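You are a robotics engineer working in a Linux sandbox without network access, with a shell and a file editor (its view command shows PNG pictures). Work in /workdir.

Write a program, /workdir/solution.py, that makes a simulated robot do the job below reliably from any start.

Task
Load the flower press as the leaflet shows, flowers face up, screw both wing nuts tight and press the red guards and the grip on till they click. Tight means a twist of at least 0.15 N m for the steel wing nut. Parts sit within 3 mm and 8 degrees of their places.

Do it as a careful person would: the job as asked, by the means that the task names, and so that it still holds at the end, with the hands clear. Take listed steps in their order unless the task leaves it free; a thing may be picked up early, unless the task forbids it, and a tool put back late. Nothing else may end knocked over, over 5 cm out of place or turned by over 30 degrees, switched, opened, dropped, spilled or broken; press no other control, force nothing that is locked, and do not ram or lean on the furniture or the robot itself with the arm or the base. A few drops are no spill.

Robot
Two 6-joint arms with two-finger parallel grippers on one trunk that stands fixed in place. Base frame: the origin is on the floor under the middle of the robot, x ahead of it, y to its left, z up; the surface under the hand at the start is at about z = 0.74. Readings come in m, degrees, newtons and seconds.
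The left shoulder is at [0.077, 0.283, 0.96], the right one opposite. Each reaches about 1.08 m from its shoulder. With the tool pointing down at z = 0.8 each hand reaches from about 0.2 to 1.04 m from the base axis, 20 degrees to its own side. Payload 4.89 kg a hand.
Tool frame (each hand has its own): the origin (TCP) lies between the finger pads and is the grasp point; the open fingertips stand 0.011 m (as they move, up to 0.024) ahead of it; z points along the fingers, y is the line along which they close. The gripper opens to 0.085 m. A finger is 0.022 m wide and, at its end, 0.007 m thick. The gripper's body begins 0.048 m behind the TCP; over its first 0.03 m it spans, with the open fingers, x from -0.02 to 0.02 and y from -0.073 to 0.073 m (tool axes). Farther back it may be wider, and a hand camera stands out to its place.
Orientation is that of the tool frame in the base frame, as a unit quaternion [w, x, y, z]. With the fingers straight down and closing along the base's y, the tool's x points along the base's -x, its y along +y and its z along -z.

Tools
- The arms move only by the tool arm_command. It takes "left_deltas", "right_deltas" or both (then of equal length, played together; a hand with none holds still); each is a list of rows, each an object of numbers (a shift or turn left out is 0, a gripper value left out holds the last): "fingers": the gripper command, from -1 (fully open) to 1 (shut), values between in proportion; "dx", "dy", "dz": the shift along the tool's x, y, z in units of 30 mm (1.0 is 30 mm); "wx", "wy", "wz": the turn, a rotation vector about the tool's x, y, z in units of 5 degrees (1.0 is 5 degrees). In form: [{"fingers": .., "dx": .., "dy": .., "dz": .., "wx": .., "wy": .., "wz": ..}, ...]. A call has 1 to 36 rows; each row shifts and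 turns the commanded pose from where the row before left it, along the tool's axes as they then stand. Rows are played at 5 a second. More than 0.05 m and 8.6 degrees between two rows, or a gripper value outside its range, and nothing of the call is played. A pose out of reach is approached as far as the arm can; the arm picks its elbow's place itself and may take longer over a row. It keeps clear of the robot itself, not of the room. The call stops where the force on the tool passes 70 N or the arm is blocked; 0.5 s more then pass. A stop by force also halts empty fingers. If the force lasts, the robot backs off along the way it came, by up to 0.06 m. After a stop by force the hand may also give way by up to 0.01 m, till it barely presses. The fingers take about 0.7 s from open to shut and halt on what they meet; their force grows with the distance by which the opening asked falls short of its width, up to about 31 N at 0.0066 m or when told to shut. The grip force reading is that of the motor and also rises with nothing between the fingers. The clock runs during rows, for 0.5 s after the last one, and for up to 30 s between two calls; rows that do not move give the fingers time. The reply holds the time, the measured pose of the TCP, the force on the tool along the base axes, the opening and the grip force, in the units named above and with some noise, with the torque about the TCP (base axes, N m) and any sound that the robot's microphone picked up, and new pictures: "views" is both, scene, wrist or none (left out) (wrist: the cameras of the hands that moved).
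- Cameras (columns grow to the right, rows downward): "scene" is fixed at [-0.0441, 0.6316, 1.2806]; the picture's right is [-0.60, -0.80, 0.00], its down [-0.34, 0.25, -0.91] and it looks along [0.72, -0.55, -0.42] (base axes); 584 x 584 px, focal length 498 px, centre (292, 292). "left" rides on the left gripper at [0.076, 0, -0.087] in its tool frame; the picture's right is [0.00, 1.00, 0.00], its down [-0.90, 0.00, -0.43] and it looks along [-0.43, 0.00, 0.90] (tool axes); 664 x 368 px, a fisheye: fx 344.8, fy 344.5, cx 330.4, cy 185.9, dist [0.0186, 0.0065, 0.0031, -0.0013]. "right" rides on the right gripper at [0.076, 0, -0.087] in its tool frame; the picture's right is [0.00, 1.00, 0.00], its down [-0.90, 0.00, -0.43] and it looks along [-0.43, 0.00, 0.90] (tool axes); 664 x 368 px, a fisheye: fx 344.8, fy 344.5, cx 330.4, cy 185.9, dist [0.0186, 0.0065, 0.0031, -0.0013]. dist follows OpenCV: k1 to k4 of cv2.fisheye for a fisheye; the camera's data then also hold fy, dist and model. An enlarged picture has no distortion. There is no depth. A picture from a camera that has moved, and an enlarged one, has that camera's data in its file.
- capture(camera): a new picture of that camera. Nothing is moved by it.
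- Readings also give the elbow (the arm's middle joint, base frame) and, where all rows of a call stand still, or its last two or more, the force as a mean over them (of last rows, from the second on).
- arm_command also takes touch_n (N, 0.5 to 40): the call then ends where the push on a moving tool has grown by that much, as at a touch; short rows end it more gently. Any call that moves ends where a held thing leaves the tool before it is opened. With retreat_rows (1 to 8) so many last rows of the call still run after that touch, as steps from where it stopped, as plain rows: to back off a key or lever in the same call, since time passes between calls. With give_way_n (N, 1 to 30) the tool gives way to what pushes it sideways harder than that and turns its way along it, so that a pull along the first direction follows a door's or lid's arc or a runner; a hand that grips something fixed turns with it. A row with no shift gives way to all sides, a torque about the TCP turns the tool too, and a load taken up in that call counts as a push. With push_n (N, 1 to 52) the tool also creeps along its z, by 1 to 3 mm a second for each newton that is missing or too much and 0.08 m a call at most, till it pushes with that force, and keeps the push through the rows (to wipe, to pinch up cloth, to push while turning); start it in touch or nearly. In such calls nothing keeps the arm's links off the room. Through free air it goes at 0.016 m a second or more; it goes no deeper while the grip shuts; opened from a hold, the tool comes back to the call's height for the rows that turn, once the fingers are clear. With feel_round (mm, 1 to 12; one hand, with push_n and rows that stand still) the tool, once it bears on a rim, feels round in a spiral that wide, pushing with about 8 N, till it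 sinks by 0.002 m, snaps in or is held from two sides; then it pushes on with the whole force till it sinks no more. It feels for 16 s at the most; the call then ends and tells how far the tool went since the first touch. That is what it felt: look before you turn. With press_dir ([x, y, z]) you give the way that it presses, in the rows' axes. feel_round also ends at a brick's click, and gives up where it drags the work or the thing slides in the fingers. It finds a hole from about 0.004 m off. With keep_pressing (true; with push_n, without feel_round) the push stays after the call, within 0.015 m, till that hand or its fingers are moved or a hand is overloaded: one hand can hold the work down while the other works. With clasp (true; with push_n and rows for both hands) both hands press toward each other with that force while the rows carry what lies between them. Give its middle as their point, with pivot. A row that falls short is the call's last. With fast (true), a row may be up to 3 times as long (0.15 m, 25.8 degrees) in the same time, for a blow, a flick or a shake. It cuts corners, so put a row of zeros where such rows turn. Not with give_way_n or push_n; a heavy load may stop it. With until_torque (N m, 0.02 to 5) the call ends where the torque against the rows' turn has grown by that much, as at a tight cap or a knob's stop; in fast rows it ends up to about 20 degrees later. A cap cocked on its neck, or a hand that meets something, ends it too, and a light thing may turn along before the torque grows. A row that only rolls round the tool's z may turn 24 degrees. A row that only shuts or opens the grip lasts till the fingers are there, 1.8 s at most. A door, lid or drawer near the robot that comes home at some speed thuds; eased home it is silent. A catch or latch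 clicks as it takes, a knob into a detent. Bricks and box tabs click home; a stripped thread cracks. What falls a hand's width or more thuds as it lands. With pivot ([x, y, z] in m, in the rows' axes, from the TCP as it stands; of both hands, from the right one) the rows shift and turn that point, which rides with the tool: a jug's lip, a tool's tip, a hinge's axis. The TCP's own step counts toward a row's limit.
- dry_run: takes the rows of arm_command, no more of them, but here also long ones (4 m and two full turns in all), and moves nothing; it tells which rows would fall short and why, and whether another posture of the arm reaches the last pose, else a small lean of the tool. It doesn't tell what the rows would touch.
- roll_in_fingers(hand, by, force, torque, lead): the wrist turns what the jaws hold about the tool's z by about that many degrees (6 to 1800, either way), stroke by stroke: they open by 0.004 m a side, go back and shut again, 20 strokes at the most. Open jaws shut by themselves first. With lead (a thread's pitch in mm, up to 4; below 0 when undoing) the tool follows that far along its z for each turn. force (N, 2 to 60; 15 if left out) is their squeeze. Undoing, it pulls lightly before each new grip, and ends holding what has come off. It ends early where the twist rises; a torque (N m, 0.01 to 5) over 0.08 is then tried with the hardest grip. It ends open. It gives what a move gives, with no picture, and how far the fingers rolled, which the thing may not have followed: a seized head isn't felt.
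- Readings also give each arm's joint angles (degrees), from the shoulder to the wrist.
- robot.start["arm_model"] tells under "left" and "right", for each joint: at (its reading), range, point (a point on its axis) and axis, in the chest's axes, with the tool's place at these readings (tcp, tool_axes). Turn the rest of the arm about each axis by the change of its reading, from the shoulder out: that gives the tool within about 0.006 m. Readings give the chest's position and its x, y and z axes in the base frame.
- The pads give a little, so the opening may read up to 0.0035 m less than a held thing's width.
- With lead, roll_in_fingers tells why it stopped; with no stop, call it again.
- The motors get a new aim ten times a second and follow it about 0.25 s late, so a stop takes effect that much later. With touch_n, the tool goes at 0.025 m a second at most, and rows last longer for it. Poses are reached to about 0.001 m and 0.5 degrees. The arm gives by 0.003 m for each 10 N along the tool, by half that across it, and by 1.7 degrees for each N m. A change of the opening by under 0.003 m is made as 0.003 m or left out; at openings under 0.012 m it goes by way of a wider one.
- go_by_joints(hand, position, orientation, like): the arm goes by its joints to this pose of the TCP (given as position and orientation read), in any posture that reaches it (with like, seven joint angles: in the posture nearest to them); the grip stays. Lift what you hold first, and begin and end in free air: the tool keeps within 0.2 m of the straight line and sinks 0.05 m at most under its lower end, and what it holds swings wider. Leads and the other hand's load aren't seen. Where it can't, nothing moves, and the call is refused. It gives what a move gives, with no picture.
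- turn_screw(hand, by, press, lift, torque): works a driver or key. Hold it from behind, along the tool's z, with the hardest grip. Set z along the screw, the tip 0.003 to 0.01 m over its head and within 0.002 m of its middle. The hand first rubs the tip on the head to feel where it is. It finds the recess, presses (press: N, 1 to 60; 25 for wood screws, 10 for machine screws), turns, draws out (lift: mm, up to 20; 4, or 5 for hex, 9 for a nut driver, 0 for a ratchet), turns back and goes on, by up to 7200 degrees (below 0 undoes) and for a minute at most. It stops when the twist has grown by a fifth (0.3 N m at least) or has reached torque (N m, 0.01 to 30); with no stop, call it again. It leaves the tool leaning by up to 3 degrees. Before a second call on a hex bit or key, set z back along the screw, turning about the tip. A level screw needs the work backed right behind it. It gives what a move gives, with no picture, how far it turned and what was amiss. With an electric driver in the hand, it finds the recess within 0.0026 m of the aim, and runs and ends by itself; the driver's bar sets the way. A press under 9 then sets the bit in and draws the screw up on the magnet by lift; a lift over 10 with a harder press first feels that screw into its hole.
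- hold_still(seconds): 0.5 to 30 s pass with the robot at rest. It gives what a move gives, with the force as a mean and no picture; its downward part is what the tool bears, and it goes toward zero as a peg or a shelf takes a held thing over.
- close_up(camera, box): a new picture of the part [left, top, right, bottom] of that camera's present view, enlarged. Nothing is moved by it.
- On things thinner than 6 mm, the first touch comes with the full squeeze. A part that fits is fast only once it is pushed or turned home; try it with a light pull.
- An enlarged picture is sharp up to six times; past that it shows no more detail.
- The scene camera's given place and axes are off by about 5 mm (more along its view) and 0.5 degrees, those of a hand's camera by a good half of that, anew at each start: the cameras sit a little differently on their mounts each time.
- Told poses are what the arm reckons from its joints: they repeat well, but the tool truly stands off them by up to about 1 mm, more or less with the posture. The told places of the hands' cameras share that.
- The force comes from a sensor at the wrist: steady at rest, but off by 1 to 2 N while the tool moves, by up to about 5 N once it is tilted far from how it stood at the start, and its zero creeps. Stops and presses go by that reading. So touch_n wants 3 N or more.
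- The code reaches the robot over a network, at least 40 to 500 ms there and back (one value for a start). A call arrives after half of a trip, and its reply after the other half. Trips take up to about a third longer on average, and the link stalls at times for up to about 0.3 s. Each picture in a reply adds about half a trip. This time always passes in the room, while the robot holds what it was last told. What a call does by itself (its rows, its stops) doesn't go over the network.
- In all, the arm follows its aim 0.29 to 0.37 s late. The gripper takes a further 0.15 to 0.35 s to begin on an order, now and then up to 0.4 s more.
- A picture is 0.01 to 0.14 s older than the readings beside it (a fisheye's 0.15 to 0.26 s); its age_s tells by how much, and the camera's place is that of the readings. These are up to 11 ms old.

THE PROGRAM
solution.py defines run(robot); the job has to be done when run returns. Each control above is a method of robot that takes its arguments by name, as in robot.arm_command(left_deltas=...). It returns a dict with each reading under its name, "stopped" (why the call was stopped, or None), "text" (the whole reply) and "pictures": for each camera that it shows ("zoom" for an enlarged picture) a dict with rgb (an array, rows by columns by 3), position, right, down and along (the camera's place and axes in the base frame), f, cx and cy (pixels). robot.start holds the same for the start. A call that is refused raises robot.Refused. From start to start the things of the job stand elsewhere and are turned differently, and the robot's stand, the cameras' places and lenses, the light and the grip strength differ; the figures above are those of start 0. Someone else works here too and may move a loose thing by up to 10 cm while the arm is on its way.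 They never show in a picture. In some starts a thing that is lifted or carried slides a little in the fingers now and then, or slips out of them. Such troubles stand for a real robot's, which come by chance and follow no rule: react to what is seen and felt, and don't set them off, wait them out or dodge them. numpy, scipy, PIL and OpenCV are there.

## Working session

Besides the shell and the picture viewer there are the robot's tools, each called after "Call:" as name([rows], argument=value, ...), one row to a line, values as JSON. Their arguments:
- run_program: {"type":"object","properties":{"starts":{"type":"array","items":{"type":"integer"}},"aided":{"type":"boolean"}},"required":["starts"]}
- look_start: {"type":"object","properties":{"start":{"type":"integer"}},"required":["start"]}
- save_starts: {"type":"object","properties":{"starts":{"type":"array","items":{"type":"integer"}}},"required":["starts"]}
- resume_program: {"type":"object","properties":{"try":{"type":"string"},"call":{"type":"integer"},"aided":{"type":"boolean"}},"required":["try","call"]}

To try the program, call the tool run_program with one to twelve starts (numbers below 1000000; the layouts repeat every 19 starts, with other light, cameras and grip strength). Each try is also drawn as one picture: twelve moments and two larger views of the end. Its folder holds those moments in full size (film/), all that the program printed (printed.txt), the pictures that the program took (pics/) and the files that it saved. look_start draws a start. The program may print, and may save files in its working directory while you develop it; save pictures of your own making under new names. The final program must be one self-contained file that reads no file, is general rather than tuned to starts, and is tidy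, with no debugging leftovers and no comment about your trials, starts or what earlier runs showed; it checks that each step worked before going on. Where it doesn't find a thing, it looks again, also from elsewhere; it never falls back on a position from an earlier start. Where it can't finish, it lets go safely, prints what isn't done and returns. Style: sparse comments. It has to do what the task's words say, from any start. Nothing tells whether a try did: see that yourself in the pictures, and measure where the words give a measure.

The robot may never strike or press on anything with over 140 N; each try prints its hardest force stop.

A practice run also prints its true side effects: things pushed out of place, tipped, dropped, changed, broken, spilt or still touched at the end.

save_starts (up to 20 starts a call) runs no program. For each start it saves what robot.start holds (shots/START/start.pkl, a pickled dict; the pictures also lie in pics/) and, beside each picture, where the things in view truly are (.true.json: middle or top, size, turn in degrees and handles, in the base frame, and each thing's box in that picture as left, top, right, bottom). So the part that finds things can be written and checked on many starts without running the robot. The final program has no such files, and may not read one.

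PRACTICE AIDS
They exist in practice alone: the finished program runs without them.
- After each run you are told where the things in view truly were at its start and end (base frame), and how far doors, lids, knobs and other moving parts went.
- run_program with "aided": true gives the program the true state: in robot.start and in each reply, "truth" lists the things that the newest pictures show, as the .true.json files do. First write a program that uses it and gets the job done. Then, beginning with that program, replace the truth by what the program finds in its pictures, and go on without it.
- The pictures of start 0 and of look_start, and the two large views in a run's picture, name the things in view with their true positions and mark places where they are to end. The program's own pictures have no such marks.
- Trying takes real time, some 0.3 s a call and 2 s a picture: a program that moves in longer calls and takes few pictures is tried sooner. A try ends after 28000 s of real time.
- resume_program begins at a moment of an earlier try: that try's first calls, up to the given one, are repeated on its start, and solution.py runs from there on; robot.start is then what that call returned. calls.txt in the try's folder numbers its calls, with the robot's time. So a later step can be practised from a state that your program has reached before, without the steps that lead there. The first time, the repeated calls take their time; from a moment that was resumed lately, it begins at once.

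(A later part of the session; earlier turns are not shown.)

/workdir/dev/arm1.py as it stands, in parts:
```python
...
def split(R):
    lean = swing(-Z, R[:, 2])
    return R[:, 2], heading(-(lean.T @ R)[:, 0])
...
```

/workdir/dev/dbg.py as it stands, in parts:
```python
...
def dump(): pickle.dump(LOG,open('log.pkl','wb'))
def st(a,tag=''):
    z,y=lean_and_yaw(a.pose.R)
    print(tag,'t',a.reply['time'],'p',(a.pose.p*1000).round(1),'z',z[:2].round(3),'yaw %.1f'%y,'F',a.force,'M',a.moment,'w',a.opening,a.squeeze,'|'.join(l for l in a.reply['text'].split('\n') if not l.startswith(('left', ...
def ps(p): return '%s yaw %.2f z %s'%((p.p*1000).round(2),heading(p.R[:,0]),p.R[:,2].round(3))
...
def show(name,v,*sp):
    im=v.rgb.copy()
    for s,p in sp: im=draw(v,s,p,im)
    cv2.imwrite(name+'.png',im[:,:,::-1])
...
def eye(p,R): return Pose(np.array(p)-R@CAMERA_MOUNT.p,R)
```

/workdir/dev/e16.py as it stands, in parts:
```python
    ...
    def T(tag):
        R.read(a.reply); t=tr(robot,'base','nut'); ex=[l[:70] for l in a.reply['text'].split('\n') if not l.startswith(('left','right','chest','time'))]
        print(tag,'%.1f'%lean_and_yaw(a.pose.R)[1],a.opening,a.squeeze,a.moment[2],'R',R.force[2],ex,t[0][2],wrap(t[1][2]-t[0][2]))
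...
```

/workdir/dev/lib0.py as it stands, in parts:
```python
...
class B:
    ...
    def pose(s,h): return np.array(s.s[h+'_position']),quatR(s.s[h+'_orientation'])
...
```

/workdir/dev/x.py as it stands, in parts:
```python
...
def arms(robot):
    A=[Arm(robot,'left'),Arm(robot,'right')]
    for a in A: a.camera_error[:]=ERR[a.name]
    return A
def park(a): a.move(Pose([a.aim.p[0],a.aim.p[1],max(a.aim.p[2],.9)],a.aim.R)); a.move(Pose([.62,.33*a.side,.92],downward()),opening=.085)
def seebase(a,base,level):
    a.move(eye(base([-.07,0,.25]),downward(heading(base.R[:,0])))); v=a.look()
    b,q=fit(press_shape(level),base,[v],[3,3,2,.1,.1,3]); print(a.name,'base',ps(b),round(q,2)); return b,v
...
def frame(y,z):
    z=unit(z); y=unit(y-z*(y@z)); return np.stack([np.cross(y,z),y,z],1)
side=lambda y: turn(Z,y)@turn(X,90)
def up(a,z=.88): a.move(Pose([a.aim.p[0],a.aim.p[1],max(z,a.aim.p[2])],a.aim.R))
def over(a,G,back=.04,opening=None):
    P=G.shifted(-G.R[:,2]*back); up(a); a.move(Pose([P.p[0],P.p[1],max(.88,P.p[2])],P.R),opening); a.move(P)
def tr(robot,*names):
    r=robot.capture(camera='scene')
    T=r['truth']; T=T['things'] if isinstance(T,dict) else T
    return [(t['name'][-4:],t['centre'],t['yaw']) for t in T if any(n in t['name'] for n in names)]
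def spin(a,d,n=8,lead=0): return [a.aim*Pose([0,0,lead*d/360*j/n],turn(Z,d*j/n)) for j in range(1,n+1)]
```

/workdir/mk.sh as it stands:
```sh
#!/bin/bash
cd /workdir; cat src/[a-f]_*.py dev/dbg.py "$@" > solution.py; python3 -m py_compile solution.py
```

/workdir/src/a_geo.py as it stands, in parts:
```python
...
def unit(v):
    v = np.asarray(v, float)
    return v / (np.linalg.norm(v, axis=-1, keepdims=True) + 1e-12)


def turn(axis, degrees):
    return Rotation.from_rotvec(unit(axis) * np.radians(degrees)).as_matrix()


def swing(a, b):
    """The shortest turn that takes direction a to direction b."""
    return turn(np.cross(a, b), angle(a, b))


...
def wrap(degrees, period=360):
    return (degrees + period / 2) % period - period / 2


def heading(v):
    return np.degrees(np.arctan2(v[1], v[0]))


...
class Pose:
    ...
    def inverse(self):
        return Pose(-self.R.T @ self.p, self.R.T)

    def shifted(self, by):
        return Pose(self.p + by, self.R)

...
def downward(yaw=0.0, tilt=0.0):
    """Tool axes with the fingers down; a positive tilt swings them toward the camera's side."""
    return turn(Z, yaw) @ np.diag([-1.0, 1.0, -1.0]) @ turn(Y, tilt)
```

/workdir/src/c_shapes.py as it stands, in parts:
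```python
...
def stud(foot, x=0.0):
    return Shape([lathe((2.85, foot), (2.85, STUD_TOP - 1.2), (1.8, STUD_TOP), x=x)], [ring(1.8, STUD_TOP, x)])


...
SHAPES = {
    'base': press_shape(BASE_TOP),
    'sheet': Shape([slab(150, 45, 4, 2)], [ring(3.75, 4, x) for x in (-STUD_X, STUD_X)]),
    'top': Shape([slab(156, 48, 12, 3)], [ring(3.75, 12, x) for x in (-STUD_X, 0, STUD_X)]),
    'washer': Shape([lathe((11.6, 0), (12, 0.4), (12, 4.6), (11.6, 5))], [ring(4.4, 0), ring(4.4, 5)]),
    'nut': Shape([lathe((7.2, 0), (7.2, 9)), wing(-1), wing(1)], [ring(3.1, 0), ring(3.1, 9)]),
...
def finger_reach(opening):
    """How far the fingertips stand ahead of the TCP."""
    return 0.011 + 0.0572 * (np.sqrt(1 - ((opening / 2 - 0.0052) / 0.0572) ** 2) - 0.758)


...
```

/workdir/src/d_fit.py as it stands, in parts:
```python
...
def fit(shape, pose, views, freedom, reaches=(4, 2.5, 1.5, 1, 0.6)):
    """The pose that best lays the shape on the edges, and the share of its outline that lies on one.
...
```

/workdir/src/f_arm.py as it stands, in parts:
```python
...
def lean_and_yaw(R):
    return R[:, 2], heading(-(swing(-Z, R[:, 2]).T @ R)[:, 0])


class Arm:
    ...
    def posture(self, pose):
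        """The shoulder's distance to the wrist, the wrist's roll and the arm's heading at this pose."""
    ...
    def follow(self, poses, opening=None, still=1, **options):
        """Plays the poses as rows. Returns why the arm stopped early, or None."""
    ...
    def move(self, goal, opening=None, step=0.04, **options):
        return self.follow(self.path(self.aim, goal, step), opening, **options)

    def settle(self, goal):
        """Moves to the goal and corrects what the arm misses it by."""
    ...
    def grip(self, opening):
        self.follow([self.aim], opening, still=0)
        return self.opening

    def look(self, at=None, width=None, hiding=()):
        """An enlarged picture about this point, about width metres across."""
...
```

```bash
cd /workdir && cat >> dev/x.py <<'EOF'
def sounds(a): return [l[:90] for l in a.reply['text'].split('\n') if not l.startswith(('left','right','chest','time'))]
def stop_at(h,base,end):
    z=unit(base.R@[-.35*end,.45*end,-.82]); Rs=frame(base.R@[0,end,0],z)
    if Rs[2,0]<0: Rs=Rs@turn(Z,180)
    G=Pose(base([.065*end,-.034*end,.042])-z*.024,Rs); print('stop',np.round(h.posture(G),2))
    over(h,G,.05,0.0); h.move(G,step=.004,touch_n=4)
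def strokes(robot,a,S,yaw,fast):
    G=Pose(S+Z*(.073+finger_reach(.018)),downward(yaw)); print('fork',np.round(a.posture(G),2),np.round(a.posture(G*Pose(R=turn(Z,180))),2))
    a.move(G,.046); a.settle(G)
    for k in range(20):
        a.grip(.018); s=a.follow(spin(a,180,9 if k<fast else 36),until_torque=.25)
        print(k,a.reply['time'],(a.pose.p*1000).round(1),'%.0f'%lean_and_yaw(a.pose.R)[1],a.opening,a.moment[2],sounds(a))
        if s:
            for j in range(8):
                a.follow(spin(a,1,1),still=3); print('    ',a.opening,a.squeeze,a.moment[2],sounds(a))
                if a.moment[2]>.4: break
            a.grip(.046); return
        a.grip(.046); a.move(G)
EOF
cat > dev/e17.py <<'EOF'
def run(robot):
  try:
    L,R=arms(robot); sh=SHAPES['nut']
    L.grip(.046); up(L,.92); park(L); up(R,.9); a=R
    base,v=seebase(R,Pose([.796,.016,.74],turn(Z,-16.5)),64); base.p[2]=.74
    P=Pose([.6368,-.4207,.74],turn(Z,110.1))
    G=Pose(P([0,0,.007+finger_reach(.038)]),downward(20.1))
    over(a,G,.03,.048); a.settle(G); a.grip(0); held=a.pose.inverse()*P
    up(a,.89); S=base*Pose([.061,0,0]); T=Pose(S.p+Z*.145,downward(100)); print(a.posture(T)); print(a.move(T))
    v=a.look(a.pose(held(sh.middle)),.06); Q,q=fit(sh,a.pose*held,[v],[2,1,1.5,3,5,3]); held=a.pose.inverse()*Q; print('held',ps(held),round(q,2),a.opening)
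    Rt=swing(T.R@held.R[:,2],Z)@T.R
    goal=lambda z: Pose(S.p+Z*z-Rt@held.p,Rt)
    a.settle(goal(.104)); s=a.move(goal(.066),step=.002,touch_n=3); print('touch',ps(S.inverse()*a.pose*held))
    for k in range(2):
        s=a.follow(spin(a,90,12),push_n=4); print('   ',ps(S.inverse()*a.pose*held),a.force,sounds(a))
    a.grip(.046); yaw=lean_and_yaw(a.pose.R)[1]
    stop_at(L,base,-1)
    strokes(robot,a,S.p,yaw+90+90*2-180 if 0 else wrap(yaw+90-90,180)+90 if 0 else wrap(yaw+90-110,180)+110,8)
    up(a,.92); park(a); up(L,.92); park(L); print(tr(robot,'base','nut'))
    base,v=seebase(L,base,64); base.p[2]=.74; park(L)
    stop_at(R,base,1); S=base*Pose([-.061,0,0]); yaw=wrap(heading(base.R[:,0])+10+90+90-90,180)+90
    yaw=wrap(heading(base.R[:,0])+10-20,180)+20
    over(L,Pose(S.p+Z*.12,downward(yaw)),.02,.046); strokes(robot,L,S.p,yaw,0); up(L,.92); park(L); up(R,.92); park(R); print(tr(robot,'base','nut'))
  finally: dump()
EOF
./mk.sh dev/x.py dev/e17.py
```

```text
(no output)
```

Call:
resume_program(try="runs/025_start1", call=511, aided=true)

```text
start 1: the program ran to its end; ended at 1031 s after 119 calls; force stops 0; side effects: none; picture: runs/034_start1/film.png
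truly, at the start (base frame, m): flower press base middle [0.796, 0.019, 0.79], turned -13.0 degrees; corrugated divider middle [0.797, 0.131, 0.752], turned -2.0 degrees; flower blotter middle [0.78, -0.36, 0.752], turned -3.0 degrees; corrugated divider middle [0.794, 0.22, 0.752], turned 0.0 degrees; flower blotter middle [0.766, -0.188, 0.752], turned -13.0 degrees; corrugated divider middle [0.766, 0.283, 0.752], turned 0.0 degrees; flower blotter middle [0.762, -0.279, 0.752], turned 2.0 degrees; corrugated divider middle [0.762, 0.359, 0.752], turned -3.0 degrees; flower blotter middle [0.779, -0.46, 0.752], turned 21.0 degrees; corrugated divider middle [0.8, 0.449, 0.752], turned -11.0 degrees; flower press top middle [0.879, -0.143, 0.752], turned -42.0 degrees; thick washer middle [0.629, 0.331, 0.747], turned -90.0 degrees; thick washer middle [0.643, 0.437, 0.749], turned -85.0 degrees; steel wing nut middle [0.647, -0.176, 0.747], turned 57.0 degrees; steel wing nut middle [0.647, -0.42, 0.747], turned -74.0 degrees; stud guard middle [0.766, -0.07, 0.748], turned -129.0 degrees
truly, at the end (base frame, m): flower press base middle [0.797, 0.015, 0.79], turned -20.0 degrees; corrugated divider middle [0.797, 0.015, 0.758], turned -20.0 degrees; flower blotter middle [0.797, 0.016, 0.762], turned -19.0 degrees; corrugated divider middle [0.798, 0.015, 0.766], turned -19.0 degrees; flower blotter middle [0.798, 0.016, 0.77], turned -20.0 degrees; corrugated divider middle [0.798, 0.015, 0.774], turned -19.0 degrees; flower blotter middle [0.797, 0.016, 0.778], turned -20.0 degrees; corrugated divider middle [0.797, 0.016, 0.782], turned -20.0 degrees; flower blotter middle [0.797, 0.016, 0.786], turned -20.0 degrees; corrugated divider middle [0.798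, 0.014, 0.79], turned -19.0 degrees; flower press top middle [0.798, 0.015, 0.798], turned -19.0 degrees; thick washer middle [0.741, 0.035, 0.806], turned 26.0 degrees; thick washer middle [0.854, -0.006, 0.806], turned 114.0 degrees; steel wing nut middle [0.74, 0.036, 0.817], turned -10.0 degrees; steel wing nut middle [0.855, -0.006, 0.817], turned -32.0 degrees; stud guard middle [0.766, -0.07, 0.748], turned -129.0 degrees
right base [796.    15.61 740.  ] yaw -16.72 z [-0.  0.  1.] 0.76
(np.float64(0.8051638995683609), np.float64(-80.82920132577803), np.float64(19.170798674141125))
None
held [ 0.11  0.86 28.2 ] yaw 89.62 z [-0.013 -0.011 -1.   ] 0.74 0.0382
touch [-6.000e-02  2.300e-01  7.659e+01] yaw -152.92 z [ 0.003 -0.001  1.   ]
    [ 1.06  2.19 76.11] yaw 116.99 z [ 0.005 -0.019  1.   ] [ 0.3 -0.8  4.6] []
    [ 1.9   2.24 75.81] yaw 27.00 z [-0.01  -0.029  1.   ] [0.5 0.5 3.9] []
stop [   0.55 -169.58   -6.94]
fork [   0.8  -170.73   19.17] [ 0.8   9.27 19.17]
0 808.8 [855.1  -2.1 837.4] 10 0.0184 0.04 []
1 819.7 [854.   -2.2 837.3] 10 0.0187 0.03 []
2 830.6 [854.3  -2.2 836.8] 10 0.018 0.01 []
3 841.5 [854.6  -2.  837.2] 11 0.018 0.04 []
4 852.1 [854.5  -2.3 836.9] 10 0.0184 0.02 []
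5 863.3 [854.4  -1.9 837.1] 10 0.0184 0.03 []
6 874.4 [854.   -2.2 836.9] 11 0.0187 0.02 []
7 885.5 [854.2  -2.3 837. ] 11 0.018 0.04 []
8 902.6 [854.2  -2.1 837. ] 11 0.018 0.04 []
9 919.6 [854.   -2.3 836.9] 11 0.0184 0.04 []
10 936.7 [854.2  -2.4 836.9] 11 0.0187 0.03 []
11 957.2 [854.7  -1.7 836.9] 11 0.0158 0.09 []
12 970.3 [853.8  -3.4 836.7] 113 0.0202 0.41 ['stopped in row 18 (right hand): the torque grew by the amount asked; the commanded pose is']
     0.0202 17.9 0.63 []
[('base', [0.796, 0.016, 0.79], -20.0), (' nut', [0.738, 0.037, 0.817], -9.0), (' nut', [0.853, -0.005, 0.817], -33.0)]
left base [795.49  15.53 739.92] yaw -15.93 z [0. 0. 1.] 0.36
stop [ 0.77 25.86  7.35]
fork [  0.68 -13.98 -19.91] [  0.68 166.02 -19.91]
0 1017.3 [737.9  34.7 837. ] -46 0.0194 0.41 ['stopped in row 10 (left hand): the torque grew by the amount asked; the commanded pose is ']
     0.0194 16.9 0.58 []
[('base', [0.797, 0.015, 0.79], -20.0), (' nut', [0.74, 0.036, 0.817], -10.0), (' nut', [0.855, -0.006, 0.817], -32.0)]
```

```bash
cd /workdir && cat > dev/e18.py <<'EOF'
def run(robot):
  try:
    L,R=arms(robot); sh=SHAPES['guard']
    base,v=seebase(L,Pose([.797,.015,.74],turn(Z,-20)),64); base.p[2]=.74; up(L,.95)
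    for a,p,e in ((L,(.654,.2533,.74),-1),(R,(.766,-.07,.74),1)):
        up(a,.9); a.move(eye(np.array(p)+[-.08,0,.24],downward(0))); v=a.look(np.array(p),.08); P,q=fit(sh,Pose(p),[v],[3,3,.1,.1,.1,.1]); print(ps(P),q)
        G=Pose(P([0,0,.004+finger_reach(.014)]),downward(0 if e<0 else 70))
        over(a,G,.03,.026); a.settle(G); a.grip(0); held=a.pose.inverse()*P
        up(a,.89); S=base*Pose([.061*e,0,0]); T=Pose(S.p+Z*.145,downward(40*e+10)); print(a.posture(T)); print(a.move(T))
        v=a.look(a.pose(held(sh.middle)),.05); Q,q=fit(sh,a.pose*held,[v],[2,1,1.5,2,2,.1]); held=a.pose.inverse()*Q; print('held',ps(held),round(q,2),a.opening); show('gh%d'%e,v,(sh,Q),(stud(80),S))
        Rt=T.R; goal=lambda z: Pose(S.p+Z*z-Rt@held.p,Rt)
        a.settle(goal(.104)); s=a.move(goal(.085),step=.0015,touch_n=3); print('touch',ps(S.inverse()*a.pose*held),sounds(a))
        for f in (6,12,20,30):
            s=a.follow([a.aim]*6,push_n=f); print('   ',f,ps(S.inverse()*a.pose*held),a.force,a.opening,sounds(a))
        v=a.look(S.p+Z*.1,.05); show('gp%d'%e,v)
        a.grip(.03); up(a,.9); v=a.look(S.p+Z*.09,.06); P,q=fit(sh,S.shifted(Z*.09),[v],[1,1,4,1,1,.1]); print(ps(S.inverse()*P),q); show('ge%d'%e,v,(sh,P)); park(a)
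  finally: dump()
EOF
./mk.sh dev/x.py dev/e18.py
```

```text
(no output)
```

Call:
resume_program(try="runs/034_start1", call=630, aided=true)

```text
start 1: the program ran to its end; ended at 1111 s after 58 calls; force stops 0; side effects: none; picture: runs/035_start1/film.png
truly, at the start (base frame, m): flower press base middle [0.796, 0.019, 0.79], turned -13.0 degrees; corrugated divider middle [0.797, 0.131, 0.752], turned -2.0 degrees; flower blotter middle [0.78, -0.36, 0.752], turned -3.0 degrees; corrugated divider middle [0.794, 0.22, 0.752], turned 0.0 degrees; flower blotter middle [0.766, -0.188, 0.752], turned -13.0 degrees; corrugated divider middle [0.766, 0.283, 0.752], turned 0.0 degrees; flower blotter middle [0.762, -0.279, 0.752], turned 2.0 degrees; corrugated divider middle [0.762, 0.359, 0.752], turned -3.0 degrees; flower blotter middle [0.779, -0.46, 0.752], turned 21.0 degrees; corrugated divider middle [0.8, 0.449, 0.752], turned -11.0 degrees; flower press top middle [0.879, -0.143, 0.752], turned -42.0 degrees; thick washer middle [0.629, 0.331, 0.747], turned -90.0 degrees; thick washer middle [0.643, 0.437, 0.749], turned -85.0 degrees; steel wing nut middle [0.647, -0.176, 0.747], turned 57.0 degrees; steel wing nut middle [0.647, -0.42, 0.747], turned -74.0 degrees; stud guard middle [0.766, -0.07, 0.748], turned -129.0 degrees
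truly, at the end (base frame, m): flower press base middle [0.798, 0.014, 0.79], turned -20.0 degrees; corrugated divider middle [0.798, 0.014, 0.758], turned -20.0 degrees; flower blotter middle [0.797, 0.015, 0.762], turned -19.0 degrees; corrugated divider middle [0.799, 0.014, 0.766], turned -19.0 degrees; flower blotter middle [0.799, 0.015, 0.77], turned -20.0 degrees; corrugated divider middle [0.799, 0.014, 0.774], turned -19.0 degrees; flower blotter middle [0.798, 0.015, 0.778], turned -20.0 degrees; corrugated divider middle [0.798, 0.016, 0.782], turned -20.0 degrees; flower blotter middle [0.798, 0.015, 0.786], turned -20.0 degrees; corrugated divider middle [0.799, 0.013, 0.79], turned -19.0 degrees; flower press top middle [0.799, 0.015, 0.798], turned -19.0 degrees; thick washer middle [0.742, 0.035, 0.806], turned 26.0 degrees; thick washer middle [0.855, -0.006, 0.806], turned 114.0 degrees; steel wing nut middle [0.741, 0.035, 0.817], turned -10.0 degrees; steel wing nut middle [0.856, -0.006, 0.817], turned -32.0 degrees; stud guard middle [0.856, -0.006, 0.84], turned -139.0 degrees
left base [797.53  14.2  738.68] yaw -19.81 z [-0.001  0.     1.   ] 0.54
[654.1  253.41 740.  ] yaw -0.00 z [ 0. -0.  1.] 0.6891805050674757
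(np.float64(0.6905223491185004), np.float64(10.351329272507492), np.float64(-19.648670727482155))
None
held [ 0.88 -0.44 28.58] yaw 179.77 z [ 0.005 -0.001 -1.   ] 0.76 0.0137
touch [1.000e-02 4.000e-02 9.958e+01] yaw -9.87 z [-0.009  0.005  1.   ] ['stopped in row 5 (left hand): the force on the tool changed by as much as was asked; the c']
    6 [ 0.39 -0.14 99.68] yaw -9.87 z [-0.009  0.005  1.   ] [-1.8  0.8  6.3] 0.0137 []
    12 [ 0.52 -0.2  99.58] yaw -9.87 z [-0.009  0.005  1.   ] [-3.3  2.  13.5] 0.0137 []
    20 [ 0.88 -0.31 91.87] yaw -9.87 z [-0.013  0.005  1.   ] [-4.7  2.  19. ] 0.0133 []
    30 [ 1.83 -0.72 85.67] yaw -9.87 z [-0.015  0.005  1.   ] [-4.1  0.9 26. ] 0.0133 ['heard: snap']
[ 0.28 -0.1  93.44] yaw -0.00 z [-0.003  0.002  1.   ] 0.7048674497055439
[766.08 -70.41 740.  ] yaw -0.00 z [ 0. -0.  1.] 0.7516795245198898
(np.float64(0.8035338899866012), np.float64(-31.116444044231365), np.float64(18.883555955737517))
None
held [-6.000e-01 -1.000e-02  2.766e+01] yaw -110.20 z [-0.001  0.001 -1.   ] 0.83 0.014
touch [  0.48  -0.59 100.39] yaw 0.17 z [0.    0.001 1.   ] ['stopped in row 6 (right hand): the force on the tool changed by as much as was asked; the ']
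    6 [ 0.47 -0.14 94.59] yaw 0.17 z [-0.001 -0.     1.   ] [-1.  -0.3  6.6] 0.014 []
    12 [ 0.85 -0.15 94.49] yaw 0.17 z [-0.005 -0.004  1.   ] [-0.5  0.3 12.5] 0.014 []
    20 [ 0.98  0.3  94.39] yaw 0.17 z [-0.008 -0.004  1.   ] [-0.4 -0.7 18.4] 0.014 []
    30 [ 1.17  0.98 84.4 ] yaw 0.17 z [-0.008 -0.007  1.   ] [-2.9 -0.8 23.4] 0.0137 ['heard: snap']
[ 0.66  0.2  93.64] yaw -0.00 z [ 0.001 -0.001  1.   ] 0.8110660602839639
```

```bash
cd /workdir && cat > dev/e19.py <<'EOF'
def run(robot):
  try:
    L,R=arms(robot); sh=SHAPES['grip']; a=R
    base,v=seebase(R,Pose([.798,.014,.74],turn(Z,-20)),64); base.p[2]=.74
    top=base*Pose([0,0,.052]); top,q=fit(SHAPES['top'],top,[v],[2,2,.3,.1,.1,2]); print(ps(base.inverse()*top),q); up(a,.95)
    P=Pose([.6060,-.3353,.754],side(112.4)); ax=P.R[:,2]; t=np.radians(45); cam=-1
    z=-np.cos(t)*Z-np.sin(t)*ax; x=cam*(np.cos(t)*ax-np.sin(t)*Z); Rg=frame(np.cross(z,x),z)
    G=Pose(P([0,0,.026])-Rg@[0,0,finger_reach(.028)-.006],Rg); print(a.posture(G))
    over(a,G,.04,.04); a.settle(G); a.grip(0); held=a.pose.inverse()*P; print(a.opening); print(a.move(a.aim.shifted(Z*.06)))
    H=top([0,0,.012]); Rt=downward(70,-45); Rt=swing(Rt@held.R[:,2],Z)@Rt
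    goal=lambda h: Pose(H+Z*h-Rt@held.p,Rt); print(a.posture(goal(0)))
    up(a,.92); print(a.move(goal(.07))); a.move(goal(.02))
    v=a.look(a.pose(held(sh.middle)),.08); Q,q=fit(sh,a.pose*held,[v],[2,1,2,8,8,.1]); held=a.pose.inverse()*Q; show('kh',v,(sh,Q),(SHAPES['top'],top)); print('held',ps(held),round(q,2),a.opening)
    Rt=swing(Rt@held.R[:,2],Z)@Rt; rel=lambda: ps(Pose(H).inverse()*a.pose*held)
    a.settle(goal(.004)); s=a.move(goal(-.012),step=.0015,touch_n=3); print('touch',rel(),sounds(a)); v=a.look(H,.08); show('kt',v)
    s=a.follow([a.aim]*2,push_n=8,feel_round=3,press_dir=list(a.aim.R.T@-Z)); print('feel',rel(),a.force,sounds(a),a.reply['text'].split('\n')[-2:])
    a.grip(.04); a.move(a.aim.shifted(-a.aim.R[:,2]*.04)); up(a,.9); a.move(Pose(H+Z*.08,downward(70)))
    v=a.look(H+Z*.02,.08); P,q=fit(sh,Pose(H-Z*.006),[v],[1,1,3,4,4,.1]); print(ps(Pose(H).inverse()*P),q); show('ks',v,(sh,P))
    a.grip(0); s=a.move(Pose(H+Z*.04,downward(70)),step=.002,touch_n=3); st(a,'top')
    for f in (8,16,24,32,40,50):
        s=a.follow([a.aim]*6,push_n=f); print('   ',f,(a.pose.p*1000).round(1),a.force,a.opening,sounds(a))
        if 'heard' in a.reply['text']: break
    up(a,.89); a.grip(.05); v=a.look(H+Z*.02,.08); P,q=fit(sh,Pose(H-Z*.008),[v],[1,1,3,4,4,.1]); print(ps(Pose(H).inverse()*P),q); show('ke',v,(sh,P)); park(a)
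  finally: dump()
EOF
./mk.sh dev/x.py dev/e19.py
```

```text
(no output)
```

Call:
resume_program(try="runs/035_start1", call=688, aided=true)

```text
start 1: the program ran to its end; ended at 1165 s after 34 calls; force stops 0; side effects: none; picture: runs/036_start1/film.png
truly, at the start (base frame, m): flower press base middle [0.796, 0.019, 0.79], turned -13.0 degrees; corrugated divider middle [0.797, 0.131, 0.752], turned -2.0 degrees; flower blotter middle [0.78, -0.36, 0.752], turned -3.0 degrees; corrugated divider middle [0.794, 0.22, 0.752], turned 0.0 degrees; flower blotter middle [0.766, -0.188, 0.752], turned -13.0 degrees; corrugated divider middle [0.766, 0.283, 0.752], turned 0.0 degrees; flower blotter middle [0.762, -0.279, 0.752], turned 2.0 degrees; corrugated divider middle [0.762, 0.359, 0.752], turned -3.0 degrees; flower blotter middle [0.779, -0.46, 0.752], turned 21.0 degrees; corrugated divider middle [0.8, 0.449, 0.752], turned -11.0 degrees; flower press top middle [0.879, -0.143, 0.752], turned -42.0 degrees; thick washer middle [0.629, 0.331, 0.747], turned -90.0 degrees; thick washer middle [0.643, 0.437, 0.749], turned -85.0 degrees; steel wing nut middle [0.647, -0.176, 0.747], turned 57.0 degrees; steel wing nut middle [0.647, -0.42, 0.747], turned -74.0 degrees; stud guard middle [0.766, -0.07, 0.748], turned -129.0 degrees
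truly, at the end (base frame, m): flower press base middle [0.799, 0.014, 0.79], turned -20.0 degrees; corrugated divider middle [0.8, 0.014, 0.758], turned -20.0 degrees; flower blotter middle [0.799, 0.015, 0.762], turned -19.0 degrees; corrugated divider middle [0.8, 0.014, 0.766], turned -19.0 degrees; flower blotter middle [0.8, 0.015, 0.77], turned -20.0 degrees; corrugated divider middle [0.8, 0.014, 0.774], turned -19.0 degrees; flower blotter middle [0.799, 0.015, 0.778], turned -20.0 degrees; corrugated divider middle [0.799, 0.015, 0.782], turned -20.0 degrees; flower blotter middle [0.799, 0.015, 0.786], turned -20.0 degrees; corrugated divider middle [0.8, 0.013, 0.79], turned -19.0 degrees; flower press top middle [0.8, 0.015, 0.798], turned -19.0 degrees; thick washer middle [0.743, 0.034, 0.806], turned 26.0 degrees; thick washer middle [0.856, -0.006, 0.806], turned 114.0 degrees; steel wing nut middle [0.742, 0.035, 0.817], turned -10.0 degrees; steel wing nut middle [0.857, -0.006, 0.817], turned -32.0 degrees; stud guard middle [0.857, -0.006, 0.84], turned -140.0 degrees
right base [798.24  14.2  740.54] yaw -20.12 z [0. 0. 1.] 0.37
[-2.000e-02  3.100e-01  5.216e+01] yaw 1.06 z [-0.  0.  1.] 0.7228654589515182
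(np.float64(0.6750088944008447), np.float64(-14.45738860610698), np.float64(2.3672036716422475))
0.0281
None
(np.float64(0.6228288205677283), np.float64(-50.18299369837115), np.float64(10.445370264135695))
None
held [16.69  0.57 35.68] yaw 89.75 z [-0.693  0.007 -0.721] 0.9 0.0281
touch [ 0.49 -0.14 -0.32] yaw 159.84 z [-0.001 -0.002  1.   ] ['stopped in row 6 (right hand): the force on the tool changed by as much as was asked; the ']
feel [ 0.78  0.14 -8.03] yaw 159.90 z [-0.001 -0.017  1.   ] [-0.9  3.1  1.1] ['the right tool went since the first touch: [0.0004, -0.0005, -0.0077]', 'stopped in row 3 (right hand): it sank and bears again, or is held from two sides; the com'] ['chest axes: [[1.0, 0.0, 0.0001], [0.0, 1.0, 0.0], [-0.0001, 0.0, 1.0]]', 'stopped in row 3 (right hand): it sank and bears again, or is held from two sides; the commanded pose is now the measured one']
[ 0.32 -1.2  -8.89] yaw -0.04 z [0.031 0.04  0.999] 0.8435999690840321
top t 1153.9 p [797.7  14.8 854.1] z [0.004 0.001] yaw 70.0 F [-0.6 -0.3  0.6] M [ 0.04 -0.1   0.02] w 0.0 22.7 stopped in row 18 (right hand): the force on the tool changed by as much as was asked; the commanded pose now lies on the row's line, as far along as the tool got
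    8 [798.   15.2 853.9] [-1.7 -0.8  7.2] 0.0 []
    16 [798.   15.2 852.7] [-5.1 -0.6 16.1] 0.0 ['heard: snap']
[  0.43  -1.01 -10.31] yaw -0.04 z [0.03  0.042 0.999] 0.8362962731013032
```

```bash
cd /workdir && ls -la . src dev && cat mk.sh && wc -l src/*.py
```

```text
.:
total 80
drwxr-xr-x  9 agent agent  4096 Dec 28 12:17 .
drwxr-xr-x 22 root  root   4096 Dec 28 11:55 ..
drwxr-xr-x  2 agent agent  4096 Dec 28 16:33 __pycache__
drwxr-xr-x  2 agent agent  4096 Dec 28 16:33 dev
-rwxr-xr-x  1 agent agent   109 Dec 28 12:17 mk.sh
-rw-r--r--  1 agent agent   880 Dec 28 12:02 mont.py
drwxr-xr-x  2 agent agent  4096 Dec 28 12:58 pics
drwxr-xr-x 37 agent agent  4096 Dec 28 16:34 runs
drwxr-xr-x 21 agent agent  4096 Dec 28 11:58 shots
-rw-r--r--  1 agent agent 26196 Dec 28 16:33 solution.py
drwxr-xr-x  2 agent agent  4096 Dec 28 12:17 src
drwxr-xr-x  3 agent agent  4096 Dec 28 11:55 start0
-rw-r--r--  1 agent agent   621 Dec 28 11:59 tt.py

dev:
total 140
drwxr-xr-x 2 agent agent 4096 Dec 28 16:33 .
drwxr-xr-x 9 agent agent 4096 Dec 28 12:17 ..
-rw-r--r-- 1 agent agent 4306 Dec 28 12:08 arm1.py
-rw-r--r-- 1 agent agent 1892 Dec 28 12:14 c1.py
-rw-r--r-- 1 agent agent 2009 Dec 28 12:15 c2.py
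-rw-r--r-- 1 agent agent 1734 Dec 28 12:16 c3.py
-rw-r--r-- 1 agent agent 1406 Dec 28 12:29 common.py
-rw-r--r-- 1 agent agent 1703 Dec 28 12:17 dbg.py
-rw-r--r-- 1 agent agent 1250 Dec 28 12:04 e1.py
-rw-r--r-- 1 agent agent  461 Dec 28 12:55 e10.py
-rw-r--r-- 1 agent agent 1761 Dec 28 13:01 e11.py
-rw-r--r-- 1 agent agent 1155 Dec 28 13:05 e12.py
-rw-r--r-- 1 agent agent  685 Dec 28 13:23 e13.py
-rw-r--r-- 1 agent agent  838 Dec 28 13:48 e14.py
-rw-r--r-- 1 agent agent  509 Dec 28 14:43 e15.py
-rw-r--r-- 1 agent agent  696 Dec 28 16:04 e16.py
-rw-r--r-- 1 agent agent 1579 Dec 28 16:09 e17.py
-rw-r--r-- 1 agent agent 1405 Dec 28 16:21 e18.py
-rw-r--r-- 1 agent agent 2096 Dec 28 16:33 e19.py
-rw-r--r-- 1 agent agent 1378 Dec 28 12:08 e2.py
-rw-r--r-- 1 agent agent  603 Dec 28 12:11 e3.py
-rw-r--r-- 1 agent agent 2430 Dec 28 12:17 e4.py
-rw-r--r-- 1 agent agent 2287 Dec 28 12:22 e5.py
-rw-r--r-- 1 agent agent 1827 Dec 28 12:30 e6.py
-rw-r--r-- 1 agent agent  359 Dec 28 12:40 e7.py
-rw-r--r-- 1 agent agent 2166 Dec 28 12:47 e8.py
-rw-r--r-- 1 agent agent 1751 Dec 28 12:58 e9.py
-rw-r--r-- 1 agent agent  428 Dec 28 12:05 g.py
-rw-r--r-- 1 agent agent 3194 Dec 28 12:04 lib0.py
-rw-r--r-- 1 agent agent 1190 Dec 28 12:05 m1.py
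-rw-r--r-- 1 agent agent 1079 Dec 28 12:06 m2.py
-rw-r--r-- 1 agent agent 2215 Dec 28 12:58 m3.py
-rw-r--r-- 1 agent agent  249 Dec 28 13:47 truth.py
-rw-r--r-- 1 agent agent 2754 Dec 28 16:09 x.py

src:
total 36
drwxr-xr-x 2 agent agent 4096 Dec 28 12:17 .
drwxr-xr-x 9 agent agent 4096 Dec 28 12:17 ..
-rw-r--r-- 1 agent agent 1877 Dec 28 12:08 a_geo.py
-rw-r--r-- 1 agent agent 1430 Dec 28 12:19 b_cam.py
-rw-r--r-- 1 agent agent 3584 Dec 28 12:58 c_shapes.py
-rw-r--r-- 1 agent agent 6889 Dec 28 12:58 d_fit.py
-rw-r--r-- 1 agent agent 5863 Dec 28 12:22 f_arm.py
#!/bin/bash
cd /workdir; cat src/[a-f]_*.py dev/dbg.py "$@" > solution.py; python3 -m py_compile solution.py
   68 src/a_geo.py
   32 src/b_cam.py
   81 src/c_shapes.py
  138 src/d_fit.py
  116 src/f_arm.py
  435 total
```

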